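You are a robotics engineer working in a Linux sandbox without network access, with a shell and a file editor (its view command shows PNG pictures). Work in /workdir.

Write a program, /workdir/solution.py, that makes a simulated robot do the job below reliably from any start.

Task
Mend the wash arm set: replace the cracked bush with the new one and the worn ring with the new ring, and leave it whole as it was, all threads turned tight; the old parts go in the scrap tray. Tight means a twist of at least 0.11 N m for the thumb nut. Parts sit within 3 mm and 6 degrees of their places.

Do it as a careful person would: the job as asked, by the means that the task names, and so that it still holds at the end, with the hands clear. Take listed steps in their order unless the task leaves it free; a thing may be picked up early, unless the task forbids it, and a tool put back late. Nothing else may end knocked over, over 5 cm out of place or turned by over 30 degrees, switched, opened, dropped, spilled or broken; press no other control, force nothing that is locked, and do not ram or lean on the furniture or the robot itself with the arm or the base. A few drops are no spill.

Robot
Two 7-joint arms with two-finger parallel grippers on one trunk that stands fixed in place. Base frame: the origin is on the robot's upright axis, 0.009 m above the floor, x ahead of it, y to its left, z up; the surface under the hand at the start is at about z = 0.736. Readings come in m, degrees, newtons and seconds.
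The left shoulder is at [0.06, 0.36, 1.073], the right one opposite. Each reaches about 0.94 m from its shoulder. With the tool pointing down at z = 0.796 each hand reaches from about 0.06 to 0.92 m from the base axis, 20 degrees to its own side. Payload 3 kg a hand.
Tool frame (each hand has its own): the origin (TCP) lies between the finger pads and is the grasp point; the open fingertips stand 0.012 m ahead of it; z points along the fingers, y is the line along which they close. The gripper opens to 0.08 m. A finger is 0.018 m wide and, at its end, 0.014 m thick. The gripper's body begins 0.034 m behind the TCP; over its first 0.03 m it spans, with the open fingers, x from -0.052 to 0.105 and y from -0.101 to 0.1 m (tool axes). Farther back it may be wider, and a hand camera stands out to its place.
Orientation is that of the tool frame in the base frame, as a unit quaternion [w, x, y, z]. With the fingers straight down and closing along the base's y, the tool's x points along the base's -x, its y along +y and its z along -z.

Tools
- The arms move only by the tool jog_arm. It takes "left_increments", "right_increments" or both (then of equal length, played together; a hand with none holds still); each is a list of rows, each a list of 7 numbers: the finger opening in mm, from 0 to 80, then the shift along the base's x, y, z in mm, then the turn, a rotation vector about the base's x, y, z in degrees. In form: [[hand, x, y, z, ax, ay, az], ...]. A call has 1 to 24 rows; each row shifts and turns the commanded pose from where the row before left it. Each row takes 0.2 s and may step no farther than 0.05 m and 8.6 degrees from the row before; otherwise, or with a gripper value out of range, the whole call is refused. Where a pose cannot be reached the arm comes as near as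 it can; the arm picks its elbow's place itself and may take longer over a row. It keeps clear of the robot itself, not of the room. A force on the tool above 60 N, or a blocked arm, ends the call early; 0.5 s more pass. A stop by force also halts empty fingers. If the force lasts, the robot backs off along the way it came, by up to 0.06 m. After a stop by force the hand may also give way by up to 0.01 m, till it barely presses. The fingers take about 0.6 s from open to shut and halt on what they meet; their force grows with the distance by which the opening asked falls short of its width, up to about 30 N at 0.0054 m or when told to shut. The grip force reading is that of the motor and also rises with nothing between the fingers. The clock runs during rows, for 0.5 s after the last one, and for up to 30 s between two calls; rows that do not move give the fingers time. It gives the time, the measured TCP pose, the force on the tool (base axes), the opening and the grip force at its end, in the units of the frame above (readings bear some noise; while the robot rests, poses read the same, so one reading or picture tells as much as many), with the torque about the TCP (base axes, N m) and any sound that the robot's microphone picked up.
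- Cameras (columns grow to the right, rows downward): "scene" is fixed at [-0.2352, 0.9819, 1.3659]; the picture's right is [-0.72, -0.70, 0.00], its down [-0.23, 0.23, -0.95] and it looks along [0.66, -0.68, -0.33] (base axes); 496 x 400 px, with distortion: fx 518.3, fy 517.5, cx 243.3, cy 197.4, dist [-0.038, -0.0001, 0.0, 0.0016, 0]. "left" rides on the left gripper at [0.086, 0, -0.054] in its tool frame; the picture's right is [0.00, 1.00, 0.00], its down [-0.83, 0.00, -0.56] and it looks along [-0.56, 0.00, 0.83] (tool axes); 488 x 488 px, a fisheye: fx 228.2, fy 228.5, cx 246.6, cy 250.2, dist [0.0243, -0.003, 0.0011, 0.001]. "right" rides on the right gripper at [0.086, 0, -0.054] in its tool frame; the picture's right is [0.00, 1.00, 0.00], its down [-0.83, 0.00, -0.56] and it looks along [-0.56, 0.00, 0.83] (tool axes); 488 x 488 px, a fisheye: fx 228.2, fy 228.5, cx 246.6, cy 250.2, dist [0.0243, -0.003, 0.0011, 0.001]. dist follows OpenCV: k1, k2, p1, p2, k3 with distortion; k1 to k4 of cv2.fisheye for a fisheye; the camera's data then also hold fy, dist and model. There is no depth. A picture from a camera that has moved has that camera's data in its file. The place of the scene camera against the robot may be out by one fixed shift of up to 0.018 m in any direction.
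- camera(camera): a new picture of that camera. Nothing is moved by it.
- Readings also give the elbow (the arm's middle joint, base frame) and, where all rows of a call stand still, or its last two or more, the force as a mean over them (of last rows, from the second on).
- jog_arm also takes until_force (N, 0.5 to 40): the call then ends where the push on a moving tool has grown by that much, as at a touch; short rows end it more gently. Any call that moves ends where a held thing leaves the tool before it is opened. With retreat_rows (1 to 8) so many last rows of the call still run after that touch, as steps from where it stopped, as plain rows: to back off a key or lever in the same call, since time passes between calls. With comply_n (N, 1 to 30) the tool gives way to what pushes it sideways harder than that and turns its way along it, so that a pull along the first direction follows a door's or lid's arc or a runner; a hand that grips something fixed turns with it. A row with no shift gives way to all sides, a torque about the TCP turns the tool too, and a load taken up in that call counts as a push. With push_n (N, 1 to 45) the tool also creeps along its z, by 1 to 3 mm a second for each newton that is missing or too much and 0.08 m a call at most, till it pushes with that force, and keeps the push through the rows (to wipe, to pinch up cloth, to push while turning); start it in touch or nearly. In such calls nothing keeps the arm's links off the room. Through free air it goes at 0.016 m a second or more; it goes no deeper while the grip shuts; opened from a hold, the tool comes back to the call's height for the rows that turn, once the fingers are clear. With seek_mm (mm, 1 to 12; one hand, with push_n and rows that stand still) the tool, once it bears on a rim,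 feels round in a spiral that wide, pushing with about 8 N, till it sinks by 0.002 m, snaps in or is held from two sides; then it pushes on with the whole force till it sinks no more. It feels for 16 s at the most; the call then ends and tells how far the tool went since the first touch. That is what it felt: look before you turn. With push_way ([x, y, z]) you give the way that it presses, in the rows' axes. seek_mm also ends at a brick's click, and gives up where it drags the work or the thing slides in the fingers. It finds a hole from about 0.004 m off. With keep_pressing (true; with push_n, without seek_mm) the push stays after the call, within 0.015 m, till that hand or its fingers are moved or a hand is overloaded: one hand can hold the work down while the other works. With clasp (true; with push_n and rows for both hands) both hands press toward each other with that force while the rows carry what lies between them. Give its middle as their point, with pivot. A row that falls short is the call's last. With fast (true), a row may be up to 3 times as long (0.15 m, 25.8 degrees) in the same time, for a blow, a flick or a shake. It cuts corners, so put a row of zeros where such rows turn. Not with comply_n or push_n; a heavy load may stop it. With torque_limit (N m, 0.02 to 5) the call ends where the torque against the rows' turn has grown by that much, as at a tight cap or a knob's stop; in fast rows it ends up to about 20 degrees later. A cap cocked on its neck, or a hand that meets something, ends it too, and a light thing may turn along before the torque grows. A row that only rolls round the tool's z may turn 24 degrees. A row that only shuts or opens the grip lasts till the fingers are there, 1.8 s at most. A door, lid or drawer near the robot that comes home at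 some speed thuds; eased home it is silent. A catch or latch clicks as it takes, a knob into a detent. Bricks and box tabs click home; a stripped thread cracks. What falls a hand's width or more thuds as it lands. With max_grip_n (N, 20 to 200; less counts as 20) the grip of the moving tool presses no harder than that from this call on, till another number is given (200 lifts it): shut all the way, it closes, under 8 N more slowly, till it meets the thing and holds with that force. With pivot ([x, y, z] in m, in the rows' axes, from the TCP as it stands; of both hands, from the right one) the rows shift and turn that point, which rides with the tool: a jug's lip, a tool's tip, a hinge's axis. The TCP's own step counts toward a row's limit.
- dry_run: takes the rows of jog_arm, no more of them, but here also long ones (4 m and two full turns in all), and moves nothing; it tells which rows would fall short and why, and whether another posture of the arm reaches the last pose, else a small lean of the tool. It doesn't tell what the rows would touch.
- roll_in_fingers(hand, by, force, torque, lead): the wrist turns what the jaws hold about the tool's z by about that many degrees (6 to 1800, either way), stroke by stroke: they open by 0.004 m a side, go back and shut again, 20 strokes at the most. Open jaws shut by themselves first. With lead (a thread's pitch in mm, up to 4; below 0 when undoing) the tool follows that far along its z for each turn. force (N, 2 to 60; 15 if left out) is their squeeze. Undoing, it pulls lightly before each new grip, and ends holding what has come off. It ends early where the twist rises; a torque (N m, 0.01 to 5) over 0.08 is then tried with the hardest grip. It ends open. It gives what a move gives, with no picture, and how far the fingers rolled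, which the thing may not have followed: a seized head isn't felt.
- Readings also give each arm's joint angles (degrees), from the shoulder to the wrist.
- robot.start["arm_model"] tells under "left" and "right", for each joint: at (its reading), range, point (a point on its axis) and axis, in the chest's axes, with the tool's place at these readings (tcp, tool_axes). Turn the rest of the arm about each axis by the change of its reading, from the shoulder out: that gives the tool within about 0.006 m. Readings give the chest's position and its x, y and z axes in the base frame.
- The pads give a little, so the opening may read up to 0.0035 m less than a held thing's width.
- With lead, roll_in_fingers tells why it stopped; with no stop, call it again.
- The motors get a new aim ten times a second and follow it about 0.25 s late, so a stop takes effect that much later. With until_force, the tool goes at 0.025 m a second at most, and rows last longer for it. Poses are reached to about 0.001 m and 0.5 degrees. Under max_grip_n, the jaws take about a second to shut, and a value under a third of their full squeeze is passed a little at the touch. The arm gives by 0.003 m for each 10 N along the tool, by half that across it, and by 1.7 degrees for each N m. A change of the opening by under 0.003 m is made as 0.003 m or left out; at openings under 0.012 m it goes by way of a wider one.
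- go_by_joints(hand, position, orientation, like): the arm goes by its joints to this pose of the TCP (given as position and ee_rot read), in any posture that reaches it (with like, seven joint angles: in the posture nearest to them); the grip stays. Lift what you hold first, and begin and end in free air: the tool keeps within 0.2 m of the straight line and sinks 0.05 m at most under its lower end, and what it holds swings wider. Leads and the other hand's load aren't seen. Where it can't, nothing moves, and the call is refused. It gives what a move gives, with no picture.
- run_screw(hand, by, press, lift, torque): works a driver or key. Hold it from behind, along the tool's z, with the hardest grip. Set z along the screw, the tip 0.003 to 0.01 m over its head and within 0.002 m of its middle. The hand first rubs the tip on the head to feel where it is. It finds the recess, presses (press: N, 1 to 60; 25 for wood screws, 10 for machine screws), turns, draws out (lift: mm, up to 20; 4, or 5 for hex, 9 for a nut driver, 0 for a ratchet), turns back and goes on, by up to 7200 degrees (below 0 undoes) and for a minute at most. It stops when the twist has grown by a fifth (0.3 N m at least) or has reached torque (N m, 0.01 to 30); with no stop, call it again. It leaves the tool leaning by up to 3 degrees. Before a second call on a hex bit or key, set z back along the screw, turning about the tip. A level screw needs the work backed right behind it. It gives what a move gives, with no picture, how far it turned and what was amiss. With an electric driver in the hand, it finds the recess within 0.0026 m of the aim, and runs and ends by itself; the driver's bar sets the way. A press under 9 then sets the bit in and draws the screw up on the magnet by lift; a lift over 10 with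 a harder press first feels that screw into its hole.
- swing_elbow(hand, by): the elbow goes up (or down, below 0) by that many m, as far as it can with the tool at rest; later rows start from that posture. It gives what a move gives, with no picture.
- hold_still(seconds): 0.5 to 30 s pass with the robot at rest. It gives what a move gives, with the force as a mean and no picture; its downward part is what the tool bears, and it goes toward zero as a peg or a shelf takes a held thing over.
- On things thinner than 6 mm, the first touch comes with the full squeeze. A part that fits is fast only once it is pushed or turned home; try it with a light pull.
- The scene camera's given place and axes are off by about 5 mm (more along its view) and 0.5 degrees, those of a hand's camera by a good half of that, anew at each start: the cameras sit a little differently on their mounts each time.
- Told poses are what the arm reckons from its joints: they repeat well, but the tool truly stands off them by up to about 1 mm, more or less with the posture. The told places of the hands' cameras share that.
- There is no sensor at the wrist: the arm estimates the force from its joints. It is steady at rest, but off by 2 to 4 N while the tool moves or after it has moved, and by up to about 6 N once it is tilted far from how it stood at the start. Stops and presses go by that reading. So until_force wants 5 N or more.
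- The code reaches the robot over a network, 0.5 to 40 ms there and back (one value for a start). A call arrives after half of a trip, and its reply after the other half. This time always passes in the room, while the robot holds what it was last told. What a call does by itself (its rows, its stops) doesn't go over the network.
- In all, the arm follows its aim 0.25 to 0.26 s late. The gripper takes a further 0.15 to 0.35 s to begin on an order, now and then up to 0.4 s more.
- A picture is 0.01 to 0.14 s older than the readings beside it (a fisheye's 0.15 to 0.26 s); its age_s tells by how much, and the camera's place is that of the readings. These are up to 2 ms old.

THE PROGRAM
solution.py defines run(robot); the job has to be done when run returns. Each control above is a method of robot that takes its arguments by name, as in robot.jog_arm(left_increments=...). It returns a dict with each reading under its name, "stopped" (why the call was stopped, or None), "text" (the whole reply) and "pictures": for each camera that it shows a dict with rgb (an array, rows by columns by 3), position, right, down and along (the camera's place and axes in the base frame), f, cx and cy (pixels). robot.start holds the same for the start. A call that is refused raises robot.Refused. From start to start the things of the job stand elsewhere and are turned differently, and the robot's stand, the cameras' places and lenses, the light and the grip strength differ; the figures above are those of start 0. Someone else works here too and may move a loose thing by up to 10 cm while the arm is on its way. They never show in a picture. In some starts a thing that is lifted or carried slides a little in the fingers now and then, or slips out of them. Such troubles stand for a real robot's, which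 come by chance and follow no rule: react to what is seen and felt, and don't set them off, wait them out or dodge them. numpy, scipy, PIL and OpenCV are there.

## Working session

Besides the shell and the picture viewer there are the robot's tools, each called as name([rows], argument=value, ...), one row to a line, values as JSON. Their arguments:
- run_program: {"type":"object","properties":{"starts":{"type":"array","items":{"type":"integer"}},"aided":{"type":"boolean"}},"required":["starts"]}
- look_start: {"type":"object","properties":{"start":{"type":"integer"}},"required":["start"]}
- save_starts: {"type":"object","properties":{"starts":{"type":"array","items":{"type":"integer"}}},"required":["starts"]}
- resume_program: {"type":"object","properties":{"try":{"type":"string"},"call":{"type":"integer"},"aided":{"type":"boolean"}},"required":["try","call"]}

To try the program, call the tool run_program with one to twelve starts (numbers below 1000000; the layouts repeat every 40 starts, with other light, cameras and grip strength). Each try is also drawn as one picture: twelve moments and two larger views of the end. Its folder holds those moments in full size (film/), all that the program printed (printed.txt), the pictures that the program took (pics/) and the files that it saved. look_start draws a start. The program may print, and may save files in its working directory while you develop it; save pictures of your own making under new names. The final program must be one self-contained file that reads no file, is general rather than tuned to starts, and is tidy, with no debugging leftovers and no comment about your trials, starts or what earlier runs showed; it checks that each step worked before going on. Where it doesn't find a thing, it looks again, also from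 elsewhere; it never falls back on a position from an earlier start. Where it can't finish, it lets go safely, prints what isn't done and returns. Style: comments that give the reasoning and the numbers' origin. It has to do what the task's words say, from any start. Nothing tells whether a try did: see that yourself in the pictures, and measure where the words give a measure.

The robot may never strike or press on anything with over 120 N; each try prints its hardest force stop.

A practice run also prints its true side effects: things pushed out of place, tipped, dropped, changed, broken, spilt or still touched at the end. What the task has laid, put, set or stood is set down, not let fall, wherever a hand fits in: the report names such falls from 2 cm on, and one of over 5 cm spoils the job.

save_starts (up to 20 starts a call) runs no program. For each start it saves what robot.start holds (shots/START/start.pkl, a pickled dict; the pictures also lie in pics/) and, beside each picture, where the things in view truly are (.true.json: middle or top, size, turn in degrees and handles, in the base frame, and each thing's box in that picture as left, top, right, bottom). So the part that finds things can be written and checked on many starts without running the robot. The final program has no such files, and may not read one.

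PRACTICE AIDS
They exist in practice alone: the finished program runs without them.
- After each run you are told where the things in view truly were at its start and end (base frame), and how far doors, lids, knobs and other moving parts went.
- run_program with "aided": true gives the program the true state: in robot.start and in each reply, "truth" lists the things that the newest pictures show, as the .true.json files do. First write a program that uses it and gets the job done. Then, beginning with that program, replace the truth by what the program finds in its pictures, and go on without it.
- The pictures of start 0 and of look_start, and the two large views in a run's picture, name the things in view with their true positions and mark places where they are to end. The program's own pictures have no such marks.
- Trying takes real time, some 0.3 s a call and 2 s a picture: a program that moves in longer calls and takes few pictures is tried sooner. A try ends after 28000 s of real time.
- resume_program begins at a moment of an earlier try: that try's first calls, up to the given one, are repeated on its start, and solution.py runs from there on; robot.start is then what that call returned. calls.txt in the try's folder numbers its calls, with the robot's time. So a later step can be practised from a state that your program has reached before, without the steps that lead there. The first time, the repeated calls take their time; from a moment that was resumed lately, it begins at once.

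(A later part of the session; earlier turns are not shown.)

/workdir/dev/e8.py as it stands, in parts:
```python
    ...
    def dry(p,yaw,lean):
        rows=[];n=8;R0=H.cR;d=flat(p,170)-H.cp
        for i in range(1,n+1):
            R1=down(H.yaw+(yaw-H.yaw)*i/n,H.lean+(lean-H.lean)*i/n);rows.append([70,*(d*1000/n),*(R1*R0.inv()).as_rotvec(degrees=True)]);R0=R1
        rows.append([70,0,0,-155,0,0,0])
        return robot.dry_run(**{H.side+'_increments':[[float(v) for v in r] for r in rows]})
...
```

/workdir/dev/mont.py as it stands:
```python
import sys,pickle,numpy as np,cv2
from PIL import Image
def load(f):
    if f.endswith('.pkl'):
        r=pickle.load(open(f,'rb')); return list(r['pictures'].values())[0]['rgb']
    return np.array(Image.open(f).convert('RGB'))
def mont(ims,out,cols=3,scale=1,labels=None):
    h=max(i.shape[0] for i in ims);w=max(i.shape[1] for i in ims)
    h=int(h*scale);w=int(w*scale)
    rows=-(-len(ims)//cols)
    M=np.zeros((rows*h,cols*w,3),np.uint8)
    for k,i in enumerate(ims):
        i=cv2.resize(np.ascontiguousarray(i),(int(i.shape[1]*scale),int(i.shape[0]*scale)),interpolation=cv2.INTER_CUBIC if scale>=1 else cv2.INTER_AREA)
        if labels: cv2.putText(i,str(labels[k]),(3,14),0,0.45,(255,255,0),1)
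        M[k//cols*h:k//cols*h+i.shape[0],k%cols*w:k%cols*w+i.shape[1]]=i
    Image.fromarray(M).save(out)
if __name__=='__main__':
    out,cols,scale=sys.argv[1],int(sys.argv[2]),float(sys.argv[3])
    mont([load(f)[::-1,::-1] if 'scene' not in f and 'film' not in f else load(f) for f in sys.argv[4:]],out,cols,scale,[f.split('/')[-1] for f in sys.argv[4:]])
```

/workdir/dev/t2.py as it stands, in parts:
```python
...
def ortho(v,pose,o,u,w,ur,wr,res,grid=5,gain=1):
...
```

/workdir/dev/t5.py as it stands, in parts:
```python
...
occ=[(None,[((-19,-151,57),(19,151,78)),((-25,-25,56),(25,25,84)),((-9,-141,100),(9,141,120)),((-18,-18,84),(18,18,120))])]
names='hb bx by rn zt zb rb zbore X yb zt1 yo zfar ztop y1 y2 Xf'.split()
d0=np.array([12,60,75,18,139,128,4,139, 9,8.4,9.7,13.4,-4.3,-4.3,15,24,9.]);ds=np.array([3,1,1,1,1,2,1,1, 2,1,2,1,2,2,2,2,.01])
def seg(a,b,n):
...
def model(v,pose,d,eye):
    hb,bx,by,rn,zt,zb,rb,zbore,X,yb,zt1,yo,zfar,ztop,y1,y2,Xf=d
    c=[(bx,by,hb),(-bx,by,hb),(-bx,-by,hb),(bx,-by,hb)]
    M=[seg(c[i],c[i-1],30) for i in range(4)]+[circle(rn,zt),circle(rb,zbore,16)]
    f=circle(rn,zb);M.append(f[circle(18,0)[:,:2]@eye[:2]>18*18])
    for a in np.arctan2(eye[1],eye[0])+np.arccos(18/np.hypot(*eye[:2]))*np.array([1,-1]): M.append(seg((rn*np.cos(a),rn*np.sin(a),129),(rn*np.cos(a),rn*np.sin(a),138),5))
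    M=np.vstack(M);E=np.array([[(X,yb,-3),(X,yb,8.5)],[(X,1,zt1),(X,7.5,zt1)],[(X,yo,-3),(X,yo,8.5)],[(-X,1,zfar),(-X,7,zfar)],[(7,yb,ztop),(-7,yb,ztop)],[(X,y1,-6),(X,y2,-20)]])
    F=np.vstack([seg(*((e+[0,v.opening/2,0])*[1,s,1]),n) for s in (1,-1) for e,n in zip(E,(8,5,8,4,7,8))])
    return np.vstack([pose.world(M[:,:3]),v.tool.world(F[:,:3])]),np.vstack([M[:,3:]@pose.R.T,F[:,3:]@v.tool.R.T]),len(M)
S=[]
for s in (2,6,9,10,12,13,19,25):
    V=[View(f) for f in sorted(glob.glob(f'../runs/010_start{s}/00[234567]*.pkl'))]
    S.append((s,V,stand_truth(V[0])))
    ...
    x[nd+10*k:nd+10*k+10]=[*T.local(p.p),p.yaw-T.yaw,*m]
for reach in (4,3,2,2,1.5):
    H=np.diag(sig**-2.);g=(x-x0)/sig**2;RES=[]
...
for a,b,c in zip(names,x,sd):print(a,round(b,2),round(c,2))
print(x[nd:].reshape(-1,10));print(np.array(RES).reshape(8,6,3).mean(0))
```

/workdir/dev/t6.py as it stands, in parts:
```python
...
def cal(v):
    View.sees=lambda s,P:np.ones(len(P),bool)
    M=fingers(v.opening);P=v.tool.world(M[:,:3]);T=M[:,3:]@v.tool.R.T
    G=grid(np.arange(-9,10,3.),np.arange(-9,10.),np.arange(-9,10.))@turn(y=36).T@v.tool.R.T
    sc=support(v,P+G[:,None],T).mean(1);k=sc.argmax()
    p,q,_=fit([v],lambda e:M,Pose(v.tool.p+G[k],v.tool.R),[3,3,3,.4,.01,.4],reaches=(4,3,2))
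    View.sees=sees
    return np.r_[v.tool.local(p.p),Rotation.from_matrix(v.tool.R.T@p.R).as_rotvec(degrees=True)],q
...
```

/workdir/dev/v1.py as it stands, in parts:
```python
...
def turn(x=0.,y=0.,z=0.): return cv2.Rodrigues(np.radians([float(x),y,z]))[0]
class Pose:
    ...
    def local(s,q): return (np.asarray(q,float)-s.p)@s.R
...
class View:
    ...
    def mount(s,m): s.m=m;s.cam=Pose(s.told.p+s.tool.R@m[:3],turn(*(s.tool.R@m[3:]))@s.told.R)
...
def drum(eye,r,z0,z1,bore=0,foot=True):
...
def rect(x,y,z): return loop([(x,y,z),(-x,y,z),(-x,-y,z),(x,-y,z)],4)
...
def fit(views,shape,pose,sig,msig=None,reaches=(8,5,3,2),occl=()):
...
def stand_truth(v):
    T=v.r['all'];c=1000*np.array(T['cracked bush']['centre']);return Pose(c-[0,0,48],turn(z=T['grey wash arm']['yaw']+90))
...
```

```bash
cd /workdir/dev; for s in 10 25 15 8; do echo == $s; cut -c1-330 ../runs/011_start$s/log.txt; done; grep -h "nut touch" ../runs/011*/log.txt | cut -c1-60; python3 -c "
import pickle,glob
D=pickle.load(open('../runs/011_start10/dry.pk','rb'))
seen=set()
for d in D:
    k=d[4]['text'][:25]
    if k not in seen: seen.add(k);print(d)
    if len(seen)>2: break
last=None
for f in sorted(glob.glob('../runs/011_start25/*.pkl')):
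    r=pickle.load(open(f,'rb'));c=r['all']['new ring']['centre']
    if c!=last: print(f,c,r['p']);last=c
"
```

```text
== 10
away r t 2.3 p [-284.4 -612.1  297.9] rot [-0.  -0.1  0.1] F [-1.3, -1.3, 0.9] op 0.0799 0.1 J [ -8 -34 -18 154 -11  60 -17]  
  ! l t 22.9 p [  0.1   0.1 151.9] rot [-93.9  -0.   -0.2] F [0.0, -1.0, 1.4] op 0.0 34.1 J [  3  42  27  87 -21  57 -58] TOUCH 
nut touch l t 22.9 p [  0.1   0.1 151.9] rot [-93.9  -0.   -0.2] F [0.0, -1.0, 1.4] op 0.0 34.1 J [  3  42  27  87 -21  57 -58] TOUCH 
lean l t 41.8 p [-99.8  -0.7 189.7] rot [140.9  47.   -0.2] F [0.9, 0.0, -0.7] op 0.07 0.1 J [ -27   31   48  116 -139    1  -72]  
 l t 45.2 p [ -0.2   0.8 170.6] rot [141.   46.7   0.1] F [1.0, -2.2, -1.9] op 0.07 0.0 J [  -2   40   19   93 -124  -12  -83]  
10.616886615753174 81
after dry l t 49.1 p [ -0.2   0.8 170.6] rot [141.   46.7   0.1] F [1.0, -2.2, -1.9] op 0.07 0.1 J [  -2   40   19   93 -124  -12  -83]  
upright l t 58.9 p [-99.5  -0.3 190.3] rot [-4.  -0.  -0.2] F [0.6, 1.3, 1.1] op 0.07 0.1 J [ 10  21  19 112  -9  49  29]  
  ! l t 70.3 p [-149.8  -60.5   13.3] rot [-4.1  0.2  0.1] F [0.1, 1.0, 2.8] op 0.0405 45.9 J [ 21  38  13 114 -16  29  41] TOUCH 
lean2 l t 82.4 p [-151.1  -60.7  189.1] rot [120.6  46.9  -0.1] F [0.5, -2.4, -2.8] op 0.0704 0.0 J [ -18   28   39  134  -54  -18 -169]  
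     leanlie new bush [-150.1  -60.6    8. ] in hand [-44.8  -0.6  42.5] -105.0 0
  ! l t 87.9 p [-152.7  -59.1   15.2] rot [120.7  46.9  -0. ] F [0.7, 0.1, -1.2] op 0.0704 0.0 J [  -4   53   28  129  -24  -33 -208] TOUCH 
touch l t 87.9 p [-152.7  -59.1   15.2] rot [120.7  46.9  -0. ] F [0.7, 0.1, -1.2] op 0.0704 0.0 J [  -4   53   28  129  -24  -33 -208] TOUCH 
     leangrip new bush [-151.1  -60.7    8. ] in hand [-4.8  0.3  7.4] -105.0 0
     leanheld new bush [-39.   -1.7 172. ] in hand [-4.5  0.4  7. ] -105.0 0
 l t 96.5 p [-39.8   0.2 180.1] rot [121.   47.1   0.4] F [-0.2, -1.7, -1.5] op 0.0398 47.1 J [ -39   52   59  119  -52    2 -191]  
  ! l t 101.5 p [-149.3  -59.5   16.7] rot [120.2  47.1  -0.1] F [1.4, -1.9, -0.7] op 0.0398 46.9 J [  -3   53   27  128  -26  -33 -205] TOUCH 
     after new bush [-149.1  -61.5    8. ] in hand [-130.8    0.9  126. ] -106.0 0
== 25
away l t 3.1 p [-245.4  634.8  307.1] rot [0. 0. 0.] F [0.2, -0.9, 1.1] op 0.0801 0.2 J [ -3 -35 -22 153 -14  61 -15]  
  ! r t 24.3 p [ -0.3   0.6 151.8] rot [104.1   0.3   0. ] F [0.5, -0.4, 0.1] op 0.0 50.2 J [ 13  58  22  56 -20  68 -72] TOUCH 
nut touch r t 24.3 p [ -0.3   0.6 151.8] rot [104.1   0.3   0. ] F [0.5, -0.4, 0.1] op 0.0 50.2 J [ 13  58  22  56 -20  68 -72] TOUCH 
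lean r t 41.4 p [-99.9   0.7 190.4] rot [-140.7   47.    -0.1] F [0.7, 2.6, -1.4] op 0.0702 0.1 J [  13   31    2  116  -59  -20 -141]  
 r t 44.1 p [ -0.    0.2 169.7] rot [-140.7   46.9    0.1] F [-0.4, 1.4, 0.1] op 0.0702 0.0 J [ -10   53   34   92  -65    0 -152]  
10.991286754608154 81
after dry r t 45.4 p [ -0.    0.2 169.7] rot [-140.7   46.9    0.1] F [-0.4, 1.1, 0.2] op 0.0702 0.0 J [ -10   53   34   92  -65    0 -152]  
upright r t 53.8 p [-100.     0.2  190.6] rot [13.7 -0.   0.2] F [0.2, -0.3, 0.9] op 0.0702 0.1 J [15 32 12 94 -8 54 17]  
  ! r t 64.5 p [-149.5   60.6   12.8] rot [13.9  0.  -0.1] F [2.0, -0.2, -1.6] op 0.0407 65.1 J [ 22  46  11 101 -14  34  27] TOUCH 
lean2 r t 74.7 p [-150.4   60.6  189.9] rot [-123.1   47.    -0.2] F [0.4, 2.1, -0.5] op 0.0697 0.0 J [ -18   37   40  122  -62  -12 -163]  
     leanlie new bush [-150.9   60.3    8. ] in hand [-45.6  -0.8  42.2] 141.0 0
  ! r t 80.0 p [-152.7   58.6   15. ] rot [-123.    47.2    0. ] F [-1.5, 1.3, 0.4] op 0.0697 0.0 J [  10   55   10  113  -44  -32 -177] TOUCH 
touch r t 80.0 p [-152.7   58.6   15. ] rot [-123.    47.2    0. ] F [-1.5, 1.3, 0.4] op 0.0697 0.0 J [  10   55   10  113  -44  -32 -177] TOUCH 
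     leangrip new bush [-150.9   60.3    8. ] in hand [-4.4 -0.2  8.2] 141.0 0
     leanheld new bush [-37.6   2.2 172. ] in hand [-3.6 -0.1  8.3] 141.0 0
 r t 88.5 p [-40.2  -0.3 180.3] rot [-122.9   47.     0.2] F [-1.0, 3.6, -0.4] op 0.0405 65.6 J [ -32   64   60  102  -61   11 -186]  
  ! r t 93.0 p [-148.6   59.5   16.6] rot [-122.8   46.8    0. ] F [-0.1, 1.4, 0.3] op 0.0405 65.4 J [  12   55    8  112  -47  -32 -172] TOUCH 
     after new bush [-147.3   62.5    8. ] in hand [-130.5    0.3  126.8] 141.0 0
== 15
away r t 3.1 p [-363.5 -506.5  307.1] rot [-0.1 -0.1  0. ] F [0.2, -0.4, -1.6] op 0.0799 0.2 J [-10 -34 -16 154 -10  60 -18]  
  ! l t 23.6 p [  0.3   0.1 150.9] rot [-87.    0.   -0.3] F [1.9, 0.2, 1.5] op 0.0 28.3 J [ 10  51  27  73 -24  62 -48] TOUCH 
nut touch l t 23.6 p [  0.3   0.1 150.9] rot [-87.    0.   -0.3] F [1.9, 0.2, 1.5] op 0.0 28.3 J [ 10  51  27  73 -24  62 -48] TOUCH 
lean l t 41.8 p [-100.6    0.3  189.8] rot [136.9  47.    0.2] F [0.8, -2.3, -2.4] op 0.07 0.0 J [ -13   36   41  108 -125    1  -86]  
 l t 44.5 p [ -0.   -0.2 170.1] rot [136.9  47.    0.2] F [0.2, -1.2, -2.4] op 0.07 0.1 J [  20   46   -4   82 -108  -22  -87]  
9.554380893707275 81
after dry l t 47.9 p [ -0.   -0.2 170.1] rot [136.9  47.    0.2] F [0.1, -1.1, -2.4] op 0.07 0.0 J [  20   46   -4   82 -108  -22  -87]  
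upright l t 57.5 p [-99.5   0.  190.5] rot [2.9 0.3 0.1] F [0.2, -1.5, -0.7] op 0.07 0.0 J [24 29 10 99 -6 53 39]  
  ! l t 68.3 p [-149.9  -59.7   12. ] rot [3.1 0.1 0. ] F [1.6, 0.3, 0.1] op 0.0 28.8 J [33 47  7 98 -8 35 48] TOUCH 
lean2 l t 80.1 p [-150.   -60.2  189.5] rot [115.1  46.9  -0.3] F [1.1, -0.8, -3.1] op 0.0697 0.1 J [ -11   39   41  120  -59  -10 -167]  
     leanlie new bush [-109.3  245.1    8. ] in hand [-227.7 -153.2 -152.8] -131.0 0
  ! l t 86.8 p [-110.5  247.7   14.8] rot [115.4  46.9   0.2] F [-1.4, -1.9, -2.5] op 0.0697 0.1 J [ -36   60   26  108 -114  -27 -149] TOUCH 
touch l t 86.8 p [-110.5  247.7   14.8] rot [115.4  46.9   0.2] F [-1.4, -1.9, -2.5] op 0.0697 0.1 J [ -36   60   26  108 -114  -27 -149] TOUCH 
     leangrip new bush [-108.3  246.     8. ] in hand [-3.9 -1.5  7.2] -131.0 0
     leanheld new bush [-38.2  -3.  173. ] in hand [-2.9 -0.6  7.1] -131.0 0
 l t 95.9 p [-40.   -0.3 180. ] rot [115.3  46.7  -0. ] F [-0.6, -2.4, -1.4] op 0.0408 37.2 J [   6   51   17   73 -136  -33  -84]  
  ! l t 100.2 p [-150.   -60.4   15.4] rot [115.3  46.8   0.1] F [0.1, -2.0, -0.8] op 0.0408 37.2 J [ -12   70   46   94 -143    0 -103] TOUCH 
     after new bush [-147.5  -62.4    8. ] in hand [-130.5   -1.2  126.1] -131.0 0
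== 8
away r t 2.7 p [-517.7 -646.6  305.8] rot [ 0.1 -0.   0.3] F [0.2, 3.2, 2.6] op 0.0802 0.0 J [  4 -38 -30 153 -20  62 -10]  
  ! l t 23.5 p [ -0.2  -0.2 151.7] rot [-84.9   0.1   0.1] F [-0.8, 0.4, 1.1] op 0.0 36.7 J [  7  66  16  42 -16  74 -67] TOUCH 
nut touch l t 23.5 p [ -0.2  -0.2 151.7] rot [-84.9   0.1   0.1] F [-0.8, 0.4, 1.1] op 0.0 36.7 J [  7  66  16  42 -16  74 -67] TOUCH 
lean l t 41.0 p [-99.4   0.1 189.2] rot [151.2  47.2   0.3] F [-2.4, 1.9, -0.8] op 0.0703 0.0 J [  -3   34   11  112  -53  -16 -148]  
 l t 43.8 p [ -0.1  -0.4 170.4] rot [151.4  47.   -0.1] F [-1.9, 2.3, 0.9] op 0.0703 0.1 J [ -19   54   33   89  -56    1 -160]  
11.19796109199524 81
after dry l t 45.7 p [ -0.1  -0.4 170.4] rot [151.4  47.   -0.2] F [-1.9, 2.3, 0.8] op 0.0703 0.1 J [ -19   54   33   89  -56    1 -160]  
upright l t 53.9 p [-100.2   -0.3  190.3] rot [ 5.  -0.2 -0.2] F [-1.2, 0.1, -0.2] op 0.0703 0.1 J [12 36  6 87 -4 57 24]  
nut touch l t 22.9 p [  0.1   0.1 151.9] rot [-93.9  -0.   -
nut touch l t 22.4 p [ -0.7  -0.4 150.4] rot [-80.   -0.2  -
nut touch r t 21.3 p [ -0.1   0.1 151.3] rot [83.  0.  0.] F
nut touch l t 23.6 p [  0.3   0.1 150.9] rot [-87.    0.   -
nut touch r t 24.3 p [ -0.3   0.6 151.8] rot [104.1   0.3   
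nut touch l t 22.4 p [ -0.4   0.3 151.4] rot [-78.9   0.2  -
nut touch l t 23.5 p [ -0.2  -0.2 151.7] rot [-84.9   0.1   
nut touch r t 25.1 p [  0.1   0.1 151.6] rot [78.  -0.1  0.3
(0, 0, np.float64(0.7076983820809539), -60, {'stopped': None, 'text': 'every row is in reach', 'every row is in reach': '', 'truth': [{'name': 'new bush', 'centre': [0.551, 0.298, 0.76], 'size': [0.042, 0.042, 0.016], 'yaw': -104.0, 'tilt': 0, 'foot_top_z': [0.752, 0.768]}, {'name': 'grey wash arm', 'centre': [0.706, 0.071, 0.822], 'size': [0.3, 0.05, 0.028], 'yaw': -94.0, 'tilt': 0, 'foot_top_z': [0.808, 0.836]}, {'name': 'new ring', 'centre': [0.514, 0.214, 0.759], 'size': [0.03, 0.03, 0.014], 'yaw': -36.0, 'tilt': 0, 'foot_top_z': [0.752, 0.766]}, {'name': 'steel rinse arm', 'centre': [0.706, 0.071, 0.861], 'size': [0.28, 0.036, 0.022], 'yaw': -94.0, 'tilt': 0, 'foot_top_z': [0.85, 0.872]}, {'name': 'thumb nut', 'centre': [0.706, 0.071, 0.882], 'size': [0.036, 0.036, 0.018], 'yaw': -94.0, 'tilt': 0, 'foot_top_z': [0.873, 0.891]}, {'name': 'cracked bush', 'centre': [0.706, 0.071, 0.8], 'size': [0.042, 0.042, 0.016], 'yaw': -94.0, 'tilt': 0, 'foot_top_z': [0.792, 0.808]}, {'name': 'worn ring', 'centre': [0.706, 0.071, 0.843], 'size': [0.03, 0.03, 0.014], 'yaw': -94.0, 'tilt': 0, 'foot_top_z': [0.836, 0.85]}, {'name': 'scrap tray', 'top': [0.582, -0.232, 0.756], 'size': [0.12, 0.09], 'yaw': -94.0}, {'name': 'service stand', 'centre': [0.706, 0.071, 0.819], 'size': [0.15, 0.12, 0.133], 'yaw': -94.0, 'tilt': 0, 'foot_top_z': [0.752, 0.885]}, {'name': 'green kit board', 'centre': [0.676, 0.073, 0.749], 'size': [0.88, 0.35, 0.006], 'yaw': -94.0, 'tilt': 0, 'foot_top_z': [0.746, 0.752]}, {'name': 'wash arm leaflet', 'centre': [0.95, 0.056, 0.879], 'size': [0.42, 0.193, 0.265], 'yaw': -94.0, 'tilt':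 0, 'foot_top_z': [0.746, 1.012]}, {'name': 'scrap tray', 'centre': [0.582, -0.232, 0.767], 'size': [0.13, 0.1, 0.03], 'yaw': -94.0, 'tilt': 0, 'foot_top_z': [0.752, 0.782]}, {'name': 'red crew t-shirt', 'centre': [0.728, -0.494, 0.79], 'corners': [[0.643, -0.417, 0.749], [0.655, -0.637, 0.754], [0.807, -0.599, 0.748], [0.796, -0.422, 0.808]], 'top_z': 0.891, 'own_corners': [[0.634, -0.496, 0.749], [0.739, -0.476, 0.748], [0.64, -0.617, 0.758], [0.663, -0.43, 0.747]], 'lies_open': 0.12, 'neck': [0.836, -0.532, 0.751]}], 'pictures': {}})
(0, 0, np.float64(0.7076983820809539), 60, {'stopped': None, 'text': 'left hand would fall short: row 8, 9 (row 8: joint 2, 7 at its end (1 is at the shoulder); short by 0.002 m and 8.0 degrees; another posture of the arm reaches the last pose)', 'left hand would fall short': 'row 8, 9 (row 8: joint 2, 7 at its end (1 is at the shoulder); short by 0.002 m and 8.0 degrees; another posture of the arm reaches the last pose)', 'truth': [{'name': 'new bush', 'centre': [0.551, 0.298, 0.76], 'size': [0.042, 0.042, 0.016], 'yaw': -104.0, 'tilt': 0, 'foot_top_z': [0.752, 0.768]}, {'name': 'grey wash arm', 'centre': [0.706, 0.071, 0.822], 'size': [0.3, 0.05, 0.028], 'yaw': -94.0, 'tilt': 0, 'foot_top_z': [0.808, 0.836]}, {'name': 'new ring', 'centre': [0.514, 0.214, 0.759], 'size': [0.03, 0.03, 0.014], 'yaw': -36.0, 'tilt': 0, 'foot_top_z': [0.752, 0.766]}, {'name': 'steel rinse arm', 'centre': [0.706, 0.071, 0.861], 'size': [0.28, 0.036, 0.022], 'yaw': -94.0, 'tilt': 0, 'foot_top_z': [0.85, 0.872]}, {'name': 'thumb nut', 'centre': [0.706, 0.071, 0.882], 'size': [0.036, 0.036, 0.018], 'yaw': -94.0, 'tilt': 0, 'foot_top_z': [0.873, 0.891]}, {'name': 'cracked bush', 'centre': [0.706, 0.071, 0.8], 'size': [0.042, 0.042, 0.016], 'yaw': -94.0, 'tilt': 0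, 'foot_top_z': [0.792, 0.808]}, {'name': 'worn ring', 'centre': [0.706, 0.071, 0.843], 'size': [0.03, 0.03, 0.014], 'yaw': -94.0, 'tilt': 0, 'foot_top_z': [0.836, 0.85]}, {'name': 'scrap tray', 'top': [0.582, -0.232, 0.756], 'size': [0.12, 0.09], 'yaw': -94.0}, {'name': 'service stand', 'centre': [0.706, 0.071, 0.819], 'size': [0.15, 0.12, 0.133], 'yaw': -94.0, 'tilt': 0, 'foot_top_z': [0.752, 0.885]}, {'name': 'green kit board', 'centre': [0.676, 0.073, 0.749], 'size': [0.88, 0.35, 0.006], 'yaw': -94.0, 'tilt': 0, 'foot_top_z': [0.746, 0.752]}, {'name': 'wash arm leaflet', 'centre': [0.95, 0.056, 0.879], 'size': [0.42, 0.193, 0.265], 'yaw': -94.0, 'tilt': 0, 'foot_top_z': [0.746, 1.012]}, {'name': 'scrap tray', 'centre': [0.582, -0.232, 0.767], 'size': [0.13, 0.1, 0.03], 'yaw': -94.0, 'tilt': 0, 'foot_top_z': [0.752, 0.782]}, {'name': 'red crew t-shirt', 'centre': [0.728, -0.494, 0.79], 'corners': [[0.643, -0.417, 0.749], [0.655, -0.637, 0.754], [0.807, -0.599, 0.748], [0.796, -0.422, 0.808]], 'top_z': 0.891, 'own_corners': [[0.634, -0.496, 0.749], [0.739, -0.476, 0.748], [0.64, -0.617, 0.758], [0.663, -0.43, 0.747]], 'lies_open': 0.12, 'neck': [0.836, -0.532, 0.751]}], 'pictures': {}})
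../runs/011_start25/001_scene.pkl [0.636, 0.07, 0.75] [0.3803 0.5196 1.0501]
../runs/011_start25/022_leangrip.pkl [0.567, 0.136, 0.75] [ 0.6095 -0.0177  0.7598]
```

```bash
cd /workdir/dev && python3 -c "
import pickle,glob,re
for s in (10,15,28,13,9):
    D=pickle.load(open(f'../runs/011_start{s}/dry.pk','rb'));print(s)
    for i in range(0,len(D),9):
        o=[]
        for d in D[i:i+9]:
            t=d[4]['text']
            if 'every' in t:o.append('ok')
            else:
                m=re.search(r'row (\d)[^(]*\(row \d: (joint [\d, ]+|the arm is stretched|[a-z ]+)',t);o.append(m.group(1)+m.group(2).replace('joint ','j').replace('the arm is stretched','S').replace(' ','').replace(',','')[:7])
        print('  ',str(D[i][:2]).ljust(13),round(D[i][2],2),''.join(x.ljust(8) for x in o))
"; cat > t7.py <<'EOF'
from t6 import *
for s in (10,25,28):
    V=[View(f) for f in sorted(glob.glob(f'../runs/011_start{s}/*.pkl')) if 'scene' not in f][:19];T=stand_truth(V[0]);print(s)
    C=[cal(v) for v in V];c=np.median([a for a,_ in C],0)
    for v,(a,q) in zip(V,C):
        w=-c[3:];cam=v.tool.local(v.told.p);v.mount(np.r_[turn(*w)@(cam-c[:3])-cam,w])
        b,qb,_=fit([v],lambda e:rect(59.6,74.8,11),T,[5,5,5,0,0,3],occl=occ,reaches=(8,5,3,2));rb=np.median(abs(fit.last[1]))
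        n,qn,_=fit([v],lambda e:drum(e,18,127,139,4),T,[5,5,5,0,0,0],occl=occ,reaches=(8,5,3,2));rn=np.median(abs(fit.last[1]))
        print(v.name[-12:-4],a[:3],round(q,2),'base',T.local(b.p),round(b.yaw-T.yaw,2),round(rb,2),'nut',T.local(n.p),round(rn,2))
EOF
python3 t7.py
```

```text
10
   (0, 0)        0.71 ok      ok      ok      ok      ok      ok      ok      ok      8j27    
   (-120, 0)     0.6 ok      ok      ok      ok      ok      ok      ok      ok      8j27    
   (-200, 0)     0.52 ok      ok      ok      ok      ok      ok      ok      ok      ok      
   (-280, 0)     0.46 ok      ok      ok      ok      9j5     ok      ok      ok      ok      
   (-150, 200)   0.52 ok      ok      ok      ok      ok      ok      ok      ok      ok      
   (-280, 200)   0.39 ok      ok      ok      ok      9j5     ok      ok      ok      ok      
   (-150, -200)  0.68 ok      ok      ok      ok      ok      ok      ok      ok      8j27    
   (0, 220)      0.66 ok      ok      ok      ok      ok      ok      ok      ok      8j27    
   (0, -220)     0.81 ok      ok      ok      ok      ok      ok      ok      9j27    7j27    
15
   (0, 0)        0.75 ok      ok      ok      ok      ok      ok      ok      6j56    4j56    
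   (-120, 0)     0.65 ok      ok      ok      ok      ok      ok      ok      ok      6j56    
   (-200, 0)     0.59 ok      ok      ok      ok      ok      ok      ok      ok      7j56    
   (-280, 0)     0.53 ok      ok      ok      ok      ok      ok      ok      ok      ok      
   (-150, 200)   0.52 ok      ok      ok      ok      ok      ok      ok      ok      ok      
   (-280, 200)   0.4 ok      ok      ok      ok      9j5     ok      ok      ok      ok      
   (-150, -200)  0.76 ok      ok      ok      ok      ok      ok      8j56    5j56    4j56    
   (0, 220)      0.66 ok      ok      ok      ok      ok      ok      ok      ok      6j56    
   (0, -220)     0.88 4j6     4j6     5j6     5j6     5j6     4j56    3j56    3j56    2j6     
28
   (0, 0)        0.8 ok      ok      ok      ok      ok      ok      ok      9j27    6j27    
   (-120, 0)     0.7 ok      ok      ok      ok      ok      ok      ok      ok      7j27    
   (-200, 0)     0.63 ok      ok      ok      ok      ok      ok      ok      ok      8j27    
   (-280, 0)     0.57 ok      ok      ok      ok      ok      ok      ok      ok      8j27    
   (-150, 200)   0.59 ok      ok      ok      ok      ok      ok      ok      ok      8j27    
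   (-280, 200)   0.47 ok      ok      ok      ok      ok      ok      ok      ok      8j27    
   (-150, -200)  0.8 ok      ok      ok      ok      ok      ok      ok      9j27    6j27    
   (0, 220)      0.73 ok      ok      ok      ok      ok      ok      ok      ok      7j27    
   (0, -220)     0.92 7S      8S      8S      9S      9S      9S      8j7     6j27    5j27    
13
   (0, 0)        0.72 ok      ok      ok      ok      ok      ok      ok      ok      8j27    
   (-120, 0)     0.63 ok      ok      ok      ok      ok      ok      ok      ok      8j27    
   (-200, 0)     0.57 ok      ok      ok      ok      ok      ok      ok      ok      8j27    
   (-280, 0)     0.51 ok      ok      ok      ok      ok      ok      ok      ok      8j27    
   (-150, 200)   0.75 ok      ok      ok      ok      ok      ok      ok      9j27    7j27    
   (-280, 200)   0.68 ok      ok      ok      ok      ok      ok      ok      ok      8j27    
   (-150, -200)  0.49 ok      ok      ok      ok      ok      ok      ok      ok      9j27    
   (0, 220)      0.87 9S      ok      ok      ok      ok      ok      ok      8j27    6j27    
   (0, -220)     0.63 ok      ok      ok      ok      ok      ok      ok      ok      8j27    
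9
   (0, 0)        0.8 ok      ok      ok      ok      ok      ok      ok      9j27    6j27    
   (-120, 0)     0.71 ok      ok      ok      ok      ok      ok      ok      ok      7j27    
   (-200, 0)     0.65 ok      ok      ok      ok      ok      ok      ok      ok      8j27    
   (-280, 0)     0.59 ok      ok      ok      ok      ok      ok      ok      ok      8j27    
   (-150, 200)   0.83 ok      ok      ok      ok      ok      ok      ok      8j27    6j27    
   (-280, 200)   0.76 ok      ok      ok      ok      ok      ok      ok      9j27    7j27    
   (-150, -200)  0.57 ok      ok      ok      ok      ok      ok      ok      ok      8j27    
   (0, 220)      0.94 6S      7S      7S      8S      8S      8S      7j7     6j27    5j27    
   (0, -220)     0.7 ok      ok      ok      ok      ok      ok      ok      ok      7j27    
10
2_survey [ 0.74 -2.38  0.24] 0.99 base [ 2.88 -0.17 -1.37] 0.27 0.06 nut [ 1.46  0.33 -0.82] 0.22
003_setA [ 0.48 -2.21  0.43] 0.96 base [ 5.75 -0.98 -1.93] 0.36 0.1 nut [ 3.42 -0.55 -1.01] 0.2
004_setA [ 0.75 -2.01  0.78] 0.95 base [ 2.78  0.38 -2.  ] 0.33 0.09 nut [ 1.17  0.56 -1.34] 0.23
005_setA [ 0.84 -2.02  0.74] 0.95 base [ 2.89  0.15 -1.34] 0.23 0.05 nut [ 1.49  0.46 -0.84] 0.27
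006_setA [ 0.83 -2.01  0.73] 0.96 base [ 2.89  0.15 -1.62] 0.23 0.06 nut [ 1.43  0.41 -1.09] 0.22
007_setA [ 0.82 -2.    0.73] 0.96 base [ 2.89  0.06 -1.6 ] 0.23 0.06 nut [ 1.59  0.36 -1.16] 0.2
10/008_A [ 0.53 -2.09  0.43] 0.96 base [ 2.88  0.04 -1.52] 0.19 0.07 nut [ 1.61  0.39 -1.17] 0.21
009_setB [ 0.74 -2.41  0.01] 0.92 base [ 0.03 -2.49 -2.67] 0.19 0.09 nut [-0.08 -1.63 -0.66] 0.21
010_setB [ 0.84 -2.33 -0.  ] 0.95 base [ 0.1  -1.92 -2.89] 0.6 0.09 nut [ 0.04 -1.   -0.82] 0.23
011_setB [ 0.82 -2.35 -0.  ] 0.95 base [ 0.18 -1.9  -2.82] 0.47 0.08 nut [ 0.07 -0.87 -0.67] 0.24
012_setB [ 0.84 -2.24  0.1 ] 0.94 base [ 0.34 -1.86 -2.93] 0.42 0.09 nut [ 0.16 -0.73 -0.71] 0.25
013_setB [ 0.83 -2.21 -0.  ] 0.94 base [ 0.33 -1.87 -2.89] 0.42 0.09 nut [ 0.19 -0.78 -0.74] 0.28
10/014_B [ 0.85 -2.27  0.11] 0.93 base [ 0.34 -1.84 -2.9 ] 0.41 0.08 nut [ 0.18 -0.81 -0.78] 0.24
/015_B30 [ 1.48 -2.34 -0.38] 0.88 base [ 0.34 -1.84 -2.89] 0.41 0.09 nut [ 0.17 -0.82 -0.75] 0.25
0/016_B0 [-2.19 -2.35  1.76] 0.68 base [ 0.33 -1.86 -2.89] 0.41 0.1 nut [0.22 0.07 0.02] 0.34
10/017_C [ 0.52 -2.23  0.45] 0.96 base [-2.18  0.32 -1.38] 0.44 0.08 nut [-0.42  0.45 -0.54] 0.23
18_front [ 0.9  -2.25  0.19] 0.96 base [ 1.41 -1.45 -1.  ] 0.57 0.09 nut [ 0.34 -0.75 -0.8 ] 0.2
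019_side [ 0.89 -2.46  0.3 ] 0.93 base [ 0.24 -2.67 -2.51] 0.6 0.09 nut [-0.04 -0.87 -0.99] 0.18
020_lean [ 0.86 -2.49  0.41] 0.99 base [ 0.94  0.32 -1.73] 0.32 0.11 nut [ 0.65  0.52 -1.73] 0.24
25
2_survey [ 0.76 -2.34  0.25] 0.98 base [ 0.38 -0.89 -1.53] -0.14 0.06 nut [ 0.44  0.01 -1.96] 0.22
003_setA [ 0.64 -2.21 -0.03] 0.95 base [ 4.57 -0.18 -1.59] -0.21 0.06 nut [ 3.24  0.97 -1.27] 0.29
004_setA [ 0.73 -2.21  0.86] 0.95 base [ 1.17 -0.87 -1.45] 0.06 0.07 nut [ 0.51  0.38 -1.51] 0.3
005_setA [ 0.55 -2.25  0.33] 0.94 base [ 0.91 -1.05 -0.58] -0.27 0.05 nut [ 0.27 -0.26 -0.34] 0.32
006_setA [ 0.64 -2.33  0.46] 0.94 base [ 0.72 -0.81 -0.61] -0.21 0.04 nut [ 0.65 -0.07 -0.88] 0.28
007_setA [ 0.61 -2.33  0.35] 0.95 base [ 0.72 -0.74 -0.66] -0.14 0.06 nut [ 0.78 -0.04 -1.06] 0.3
25/008_A [ 0.5  -2.26 -0.15] 0.95 base [ 0.69 -0.8  -0.66] -0.15 0.05 nut [ 0.79 -0.07 -1.05] 0.28
009_setB [ 0.26 -2.6  -0.24] 0.96 base [ 0.72  2.39 -1.08] 1.11 0.07 nut [0.49 1.34 0.59] 0.17
010_setB [ 0.24 -2.26  0.23] 0.97 base [ 0.11  1.36 -2.57] 0.02 0.08 nut [-0.16  0.96 -1.03] 0.14
011_setB [ 0.08 -2.19  0.45] 0.95 base [ 0.31  1.41 -2.17] 0.07 0.07 nut [-0.22  1.32 -0.84] 0.14
012_setB [-0.02 -2.18  0.34] 0.96 base [ 0.36  1.29 -1.89] 0.14 0.06 nut [-0.21  1.27 -0.7 ] 0.14
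013_setB [-0.03 -2.2   0.25] 0.96 base [ 0.39  1.17 -1.95] 0.21 0.07 nut [-0.16  1.15 -0.64] 0.15
25/014_B [ 0.22 -2.44 -0.16] 0.96 base [ 0.35  1.09 -2.06] 0.21 0.07 nut [-0.18  1.19 -0.81] 0.16
/015_B30 [ 1.22 -2.33 -0.88] 0.82 base [ 0.35  1.13 -2.07] 0.22 0.06 nut [-0.19  1.38 -0.97] 0.18
5/016_B0 [-3.22 -2.35  1.67] 0.67 base [ 0.36  1.07 -2.11] 0.22 0.06 nut [-0.18  1.1  -0.74] 0.2
25/017_C [ 0.71 -2.21  0.01] 0.99 base [-1.23  1.11 -0.55] 0.14 0.07 nut [-0.47  0.3  -0.53] 0.41
18_front [ 0.53 -2.16 -0.27] 0.99 base [ 1.16  0.61 -0.58] 0.2 0.09 nut [ 0.37  1.46 -1.17] 0.15
019_side [ 0.56 -2.59  0.02] 0.96 base [ 0.71  2.56 -2.34] 0.11 0.1 nut [ 0.26  1.39 -1.5 ] 0.19
020_lean [ 1.04 -2.52  0.11] 0.99 base [ 0.92  1.69 -1.52] 0.32 0.16 nut [ 0.09  0.54 -1.41] 0.2
28
2_survey [ 1.22 -2.66 -3.39] 0.96 base [ 3.4  -2.3  -2.05] -0.13 0.09 nut [ 0.34 -1.22 -0.17] 0.21
003_setA [ 0.88 -2.94 -3.61] 0.93 base [ 4.82 -2.8  -1.52] -0.27 0.12 nut [ 1.94 -1.63 -0.26] 0.21
004_setA [ 0.82 -2.99 -2.96] 0.95 base [ 3.5  -2.28 -2.03] -0.17 0.08 nut [ 1.09 -1.44 -1.06] 0.26
005_setA [ 0.88 -2.96 -3.01] 0.94 base [ 3.33 -1.93 -2.05] -0.04 0.08 nut [ 1.05 -1.02 -1.19] 0.22
006_setA [ 0.87 -2.85 -3.12] 0.94 base [ 3.47 -2.08 -1.75] -0.07 0.08 nut [ 1.07 -1.14 -0.77] 0.27
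007_setA [ 0.73 -2.88 -3.11] 0.93 base [ 3.43 -2.02 -1.64] 0.05 0.1 nut [ 1.12 -1.17 -0.9 ] 0.27
28/008_A [ 1.03 -2.74 -3.52] 0.93 base [ 3.34 -2.04 -1.84] 0.02 0.08 nut [ 0.91 -1.18 -0.92] 0.28
009_setB [ 1.44 -2.65 -3.27] 0.92 base [ 0.7  -4.98 -3.85] -0.46 0.11 nut [ 0.67 -2.38 -1.11] 0.31
010_setB [ 1.36 -2.76 -3.47] 0.91 base [-0.26 -4.15 -3.5 ] 0.1 0.12 nut [-0.33 -1.76 -1.06] 0.32
011_setB [ 1.41 -2.77 -3.46] 0.93 base [-0.07 -4.47 -3.83] -0.04 0.1 nut [-0.14 -1.83 -0.91] 0.32
012_setB [ 1.1  -2.78 -3.45] 0.92 base [-0.16 -4.61 -3.5 ] -0.06 0.13 nut [-0.24 -2.16 -0.97] 0.25
013_setB [ 1.13 -2.86 -3.44] 0.93 base [-0.18 -4.6  -3.46] -0.06 0.14 nut [-0.25 -2.11 -0.96] 0.3
28/014_B [ 1.13 -2.72 -3.36] 0.94 base [-0.07 -4.6  -3.57] -0.06 0.1 nut [-0.22 -1.99 -0.84] 0.33
/015_B30 [ 2.03 -2.72 -3.96] 0.8 base [-0.1  -4.61 -3.52] -0.08 0.12 nut [-0.2  -2.02 -0.88] 0.34
8/016_B0 [-2.58 -2.86 -1.1 ] 0.62 base [-0.07 -4.61 -3.63] -0.06 0.1 nut [-0.19 -1.46 -0.43] 0.37
28/017_C [ 1.22 -2.74 -3.51] 0.99 base [-2.9  -1.54 -1.9 ] 0.02 0.07 nut [-0.76 -1.   -0.58] 0.3
18_front [ 1.26 -2.41 -3.2 ] 0.99 base [ 0.73 -3.87 -0.25] 0.14 0.06 nut [-0.44 -2.01 -1.07] 0.18
019_side [ 0.91 -2.67 -3.33] 0.86 base [ 0.25 -5.16 -2.1 ] 0.07 0.12 nut [-0.01 -2.27 -0.43] 0.16
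020_lean [ 1.11 -2.78 -3.51] 1.0 base [-1.14 -1.18 -1.75] -0.24 0.17 nut [-0.42 -0.9  -0.38] 0.3
```

```bash
cd /workdir/dev && python3 - <<'EOF'
s=open('t5.py').read()
s=s.replace("for s in (2,6,9,10,12,13,19,25):","for s in (9,10,12,13,25,28,8,15):")
s=s.replace("sorted(glob.glob(f'../runs/010_start{s}/00[234567]*.pkl'))]","sorted(glob.glob(f'../runs/011_start{s}/*.pkl')) if f.split('_')[-1][:-4] in ('survey','A','B','B30','C','front','side','lean')]")
s=s.replace("y1 y2 Xf'","y1 y2 Xf'").replace("15,24,9.]);ds=np.array([3,1,1,1,1,2,1,1, 2,1,2,1,2,2,2,2,.01])","15.5,24.5,0.]);ds=np.array([3,1,1,1,.01,2,1,1, 2,1,2,1,2,2,2,2,2])").replace("9,8.4,9.7,13.4","9,9,9.7,14").replace("139,128,4","139,127,4")
s=s.replace("c=[(bx,by,hb),(-bx,by,hb),(-bx,-by,hb),(bx,-by,hb)]","a0,a1,b0,b1=[w-Xf*np.clip((e-n)/eye[2],-1,1) for w,e,n in ((bx,eye[0],60),(bx,-eye[0],60),(by,eye[1],75),(by,-eye[1],75))];c=[(a0,b0,hb),(-a1,b0,hb),(-a1,-b1,hb),(a0,-b1,hb)]")
s=s.replace("reshape(8,6,3)","reshape(8,8,3)").replace("for reach in (4,3,2,2,1.5)","for reach in (6,4,3,2,2,1.5)")
open('t5b.py','w').write(s)
EOF
python3 t5b.py; cat > t8.py <<'EOF'
from t2 import *
ims=[]
for f in ['011_start10/019_side','011_start10/018_front','011_start28/014_B','011_start28/020_lean']:
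    v=View(f'../runs/{f}.pkl');T=stand_truth(v)
    ims.append(ortho(v,T,[0,0,12],[0,-1,0],[1,0,0],(-95,95),(-80,80),.25,grid=20))
mont(ims,'/tmp/a.png',2,1)
EOF
python3 t8.py
```

```text
hb nan nan
bx nan nan
by nan nan
rn nan nan
zt nan nan
zb nan nan
rb nan nan
zbore nan nan
X nan nan
yb nan nan
zt1 nan nan
yo nan nan
zfar nan nan
ztop nan nan
y1 nan nan
y2 nan nan
Xf nan nan
[[nan nan nan nan nan nan nan nan nan nan]
 [nan nan nan nan nan nan nan nan nan nan]
 [nan nan nan nan nan nan nan nan nan nan]
 [nan nan nan nan nan nan nan nan nan nan]
 [nan nan nan nan nan nan nan nan nan nan]
 [nan nan nan nan nan nan nan nan nan nan]
 [nan nan nan nan nan nan nan nan nan nan]
 [nan nan nan nan nan nan nan nan nan nan]]
[[nan nan nan]
 [nan nan nan]
 [nan nan nan]
 [nan nan nan]
 [nan nan nan]
 [nan nan nan]
 [nan nan nan]
 [nan nan nan]]/workdir/dev/t5b.py:12: RuntimeWarning: invalid value encountered in arccos
  for a in np.arctan2(eye[1],eye[0])+np.arccos(18/np.hypot(*eye[:2]))*np.array([1,-1]): M.append(seg((rn*np.cos(a),rn*np.sin(a),129),(rn*np.cos(a),rn*np.sin(a),138),5))
numpy/_core/fromnumeric.py:3860: RuntimeWarning: Mean of empty slice.
  return _methods._mean(a, axis=axis, dtype=dtype,
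numpy/_core/_methods.py:144: RuntimeWarning: invalid value encountered in scalar divide
  ret = ret.dtype.type(ret / rcount)
```

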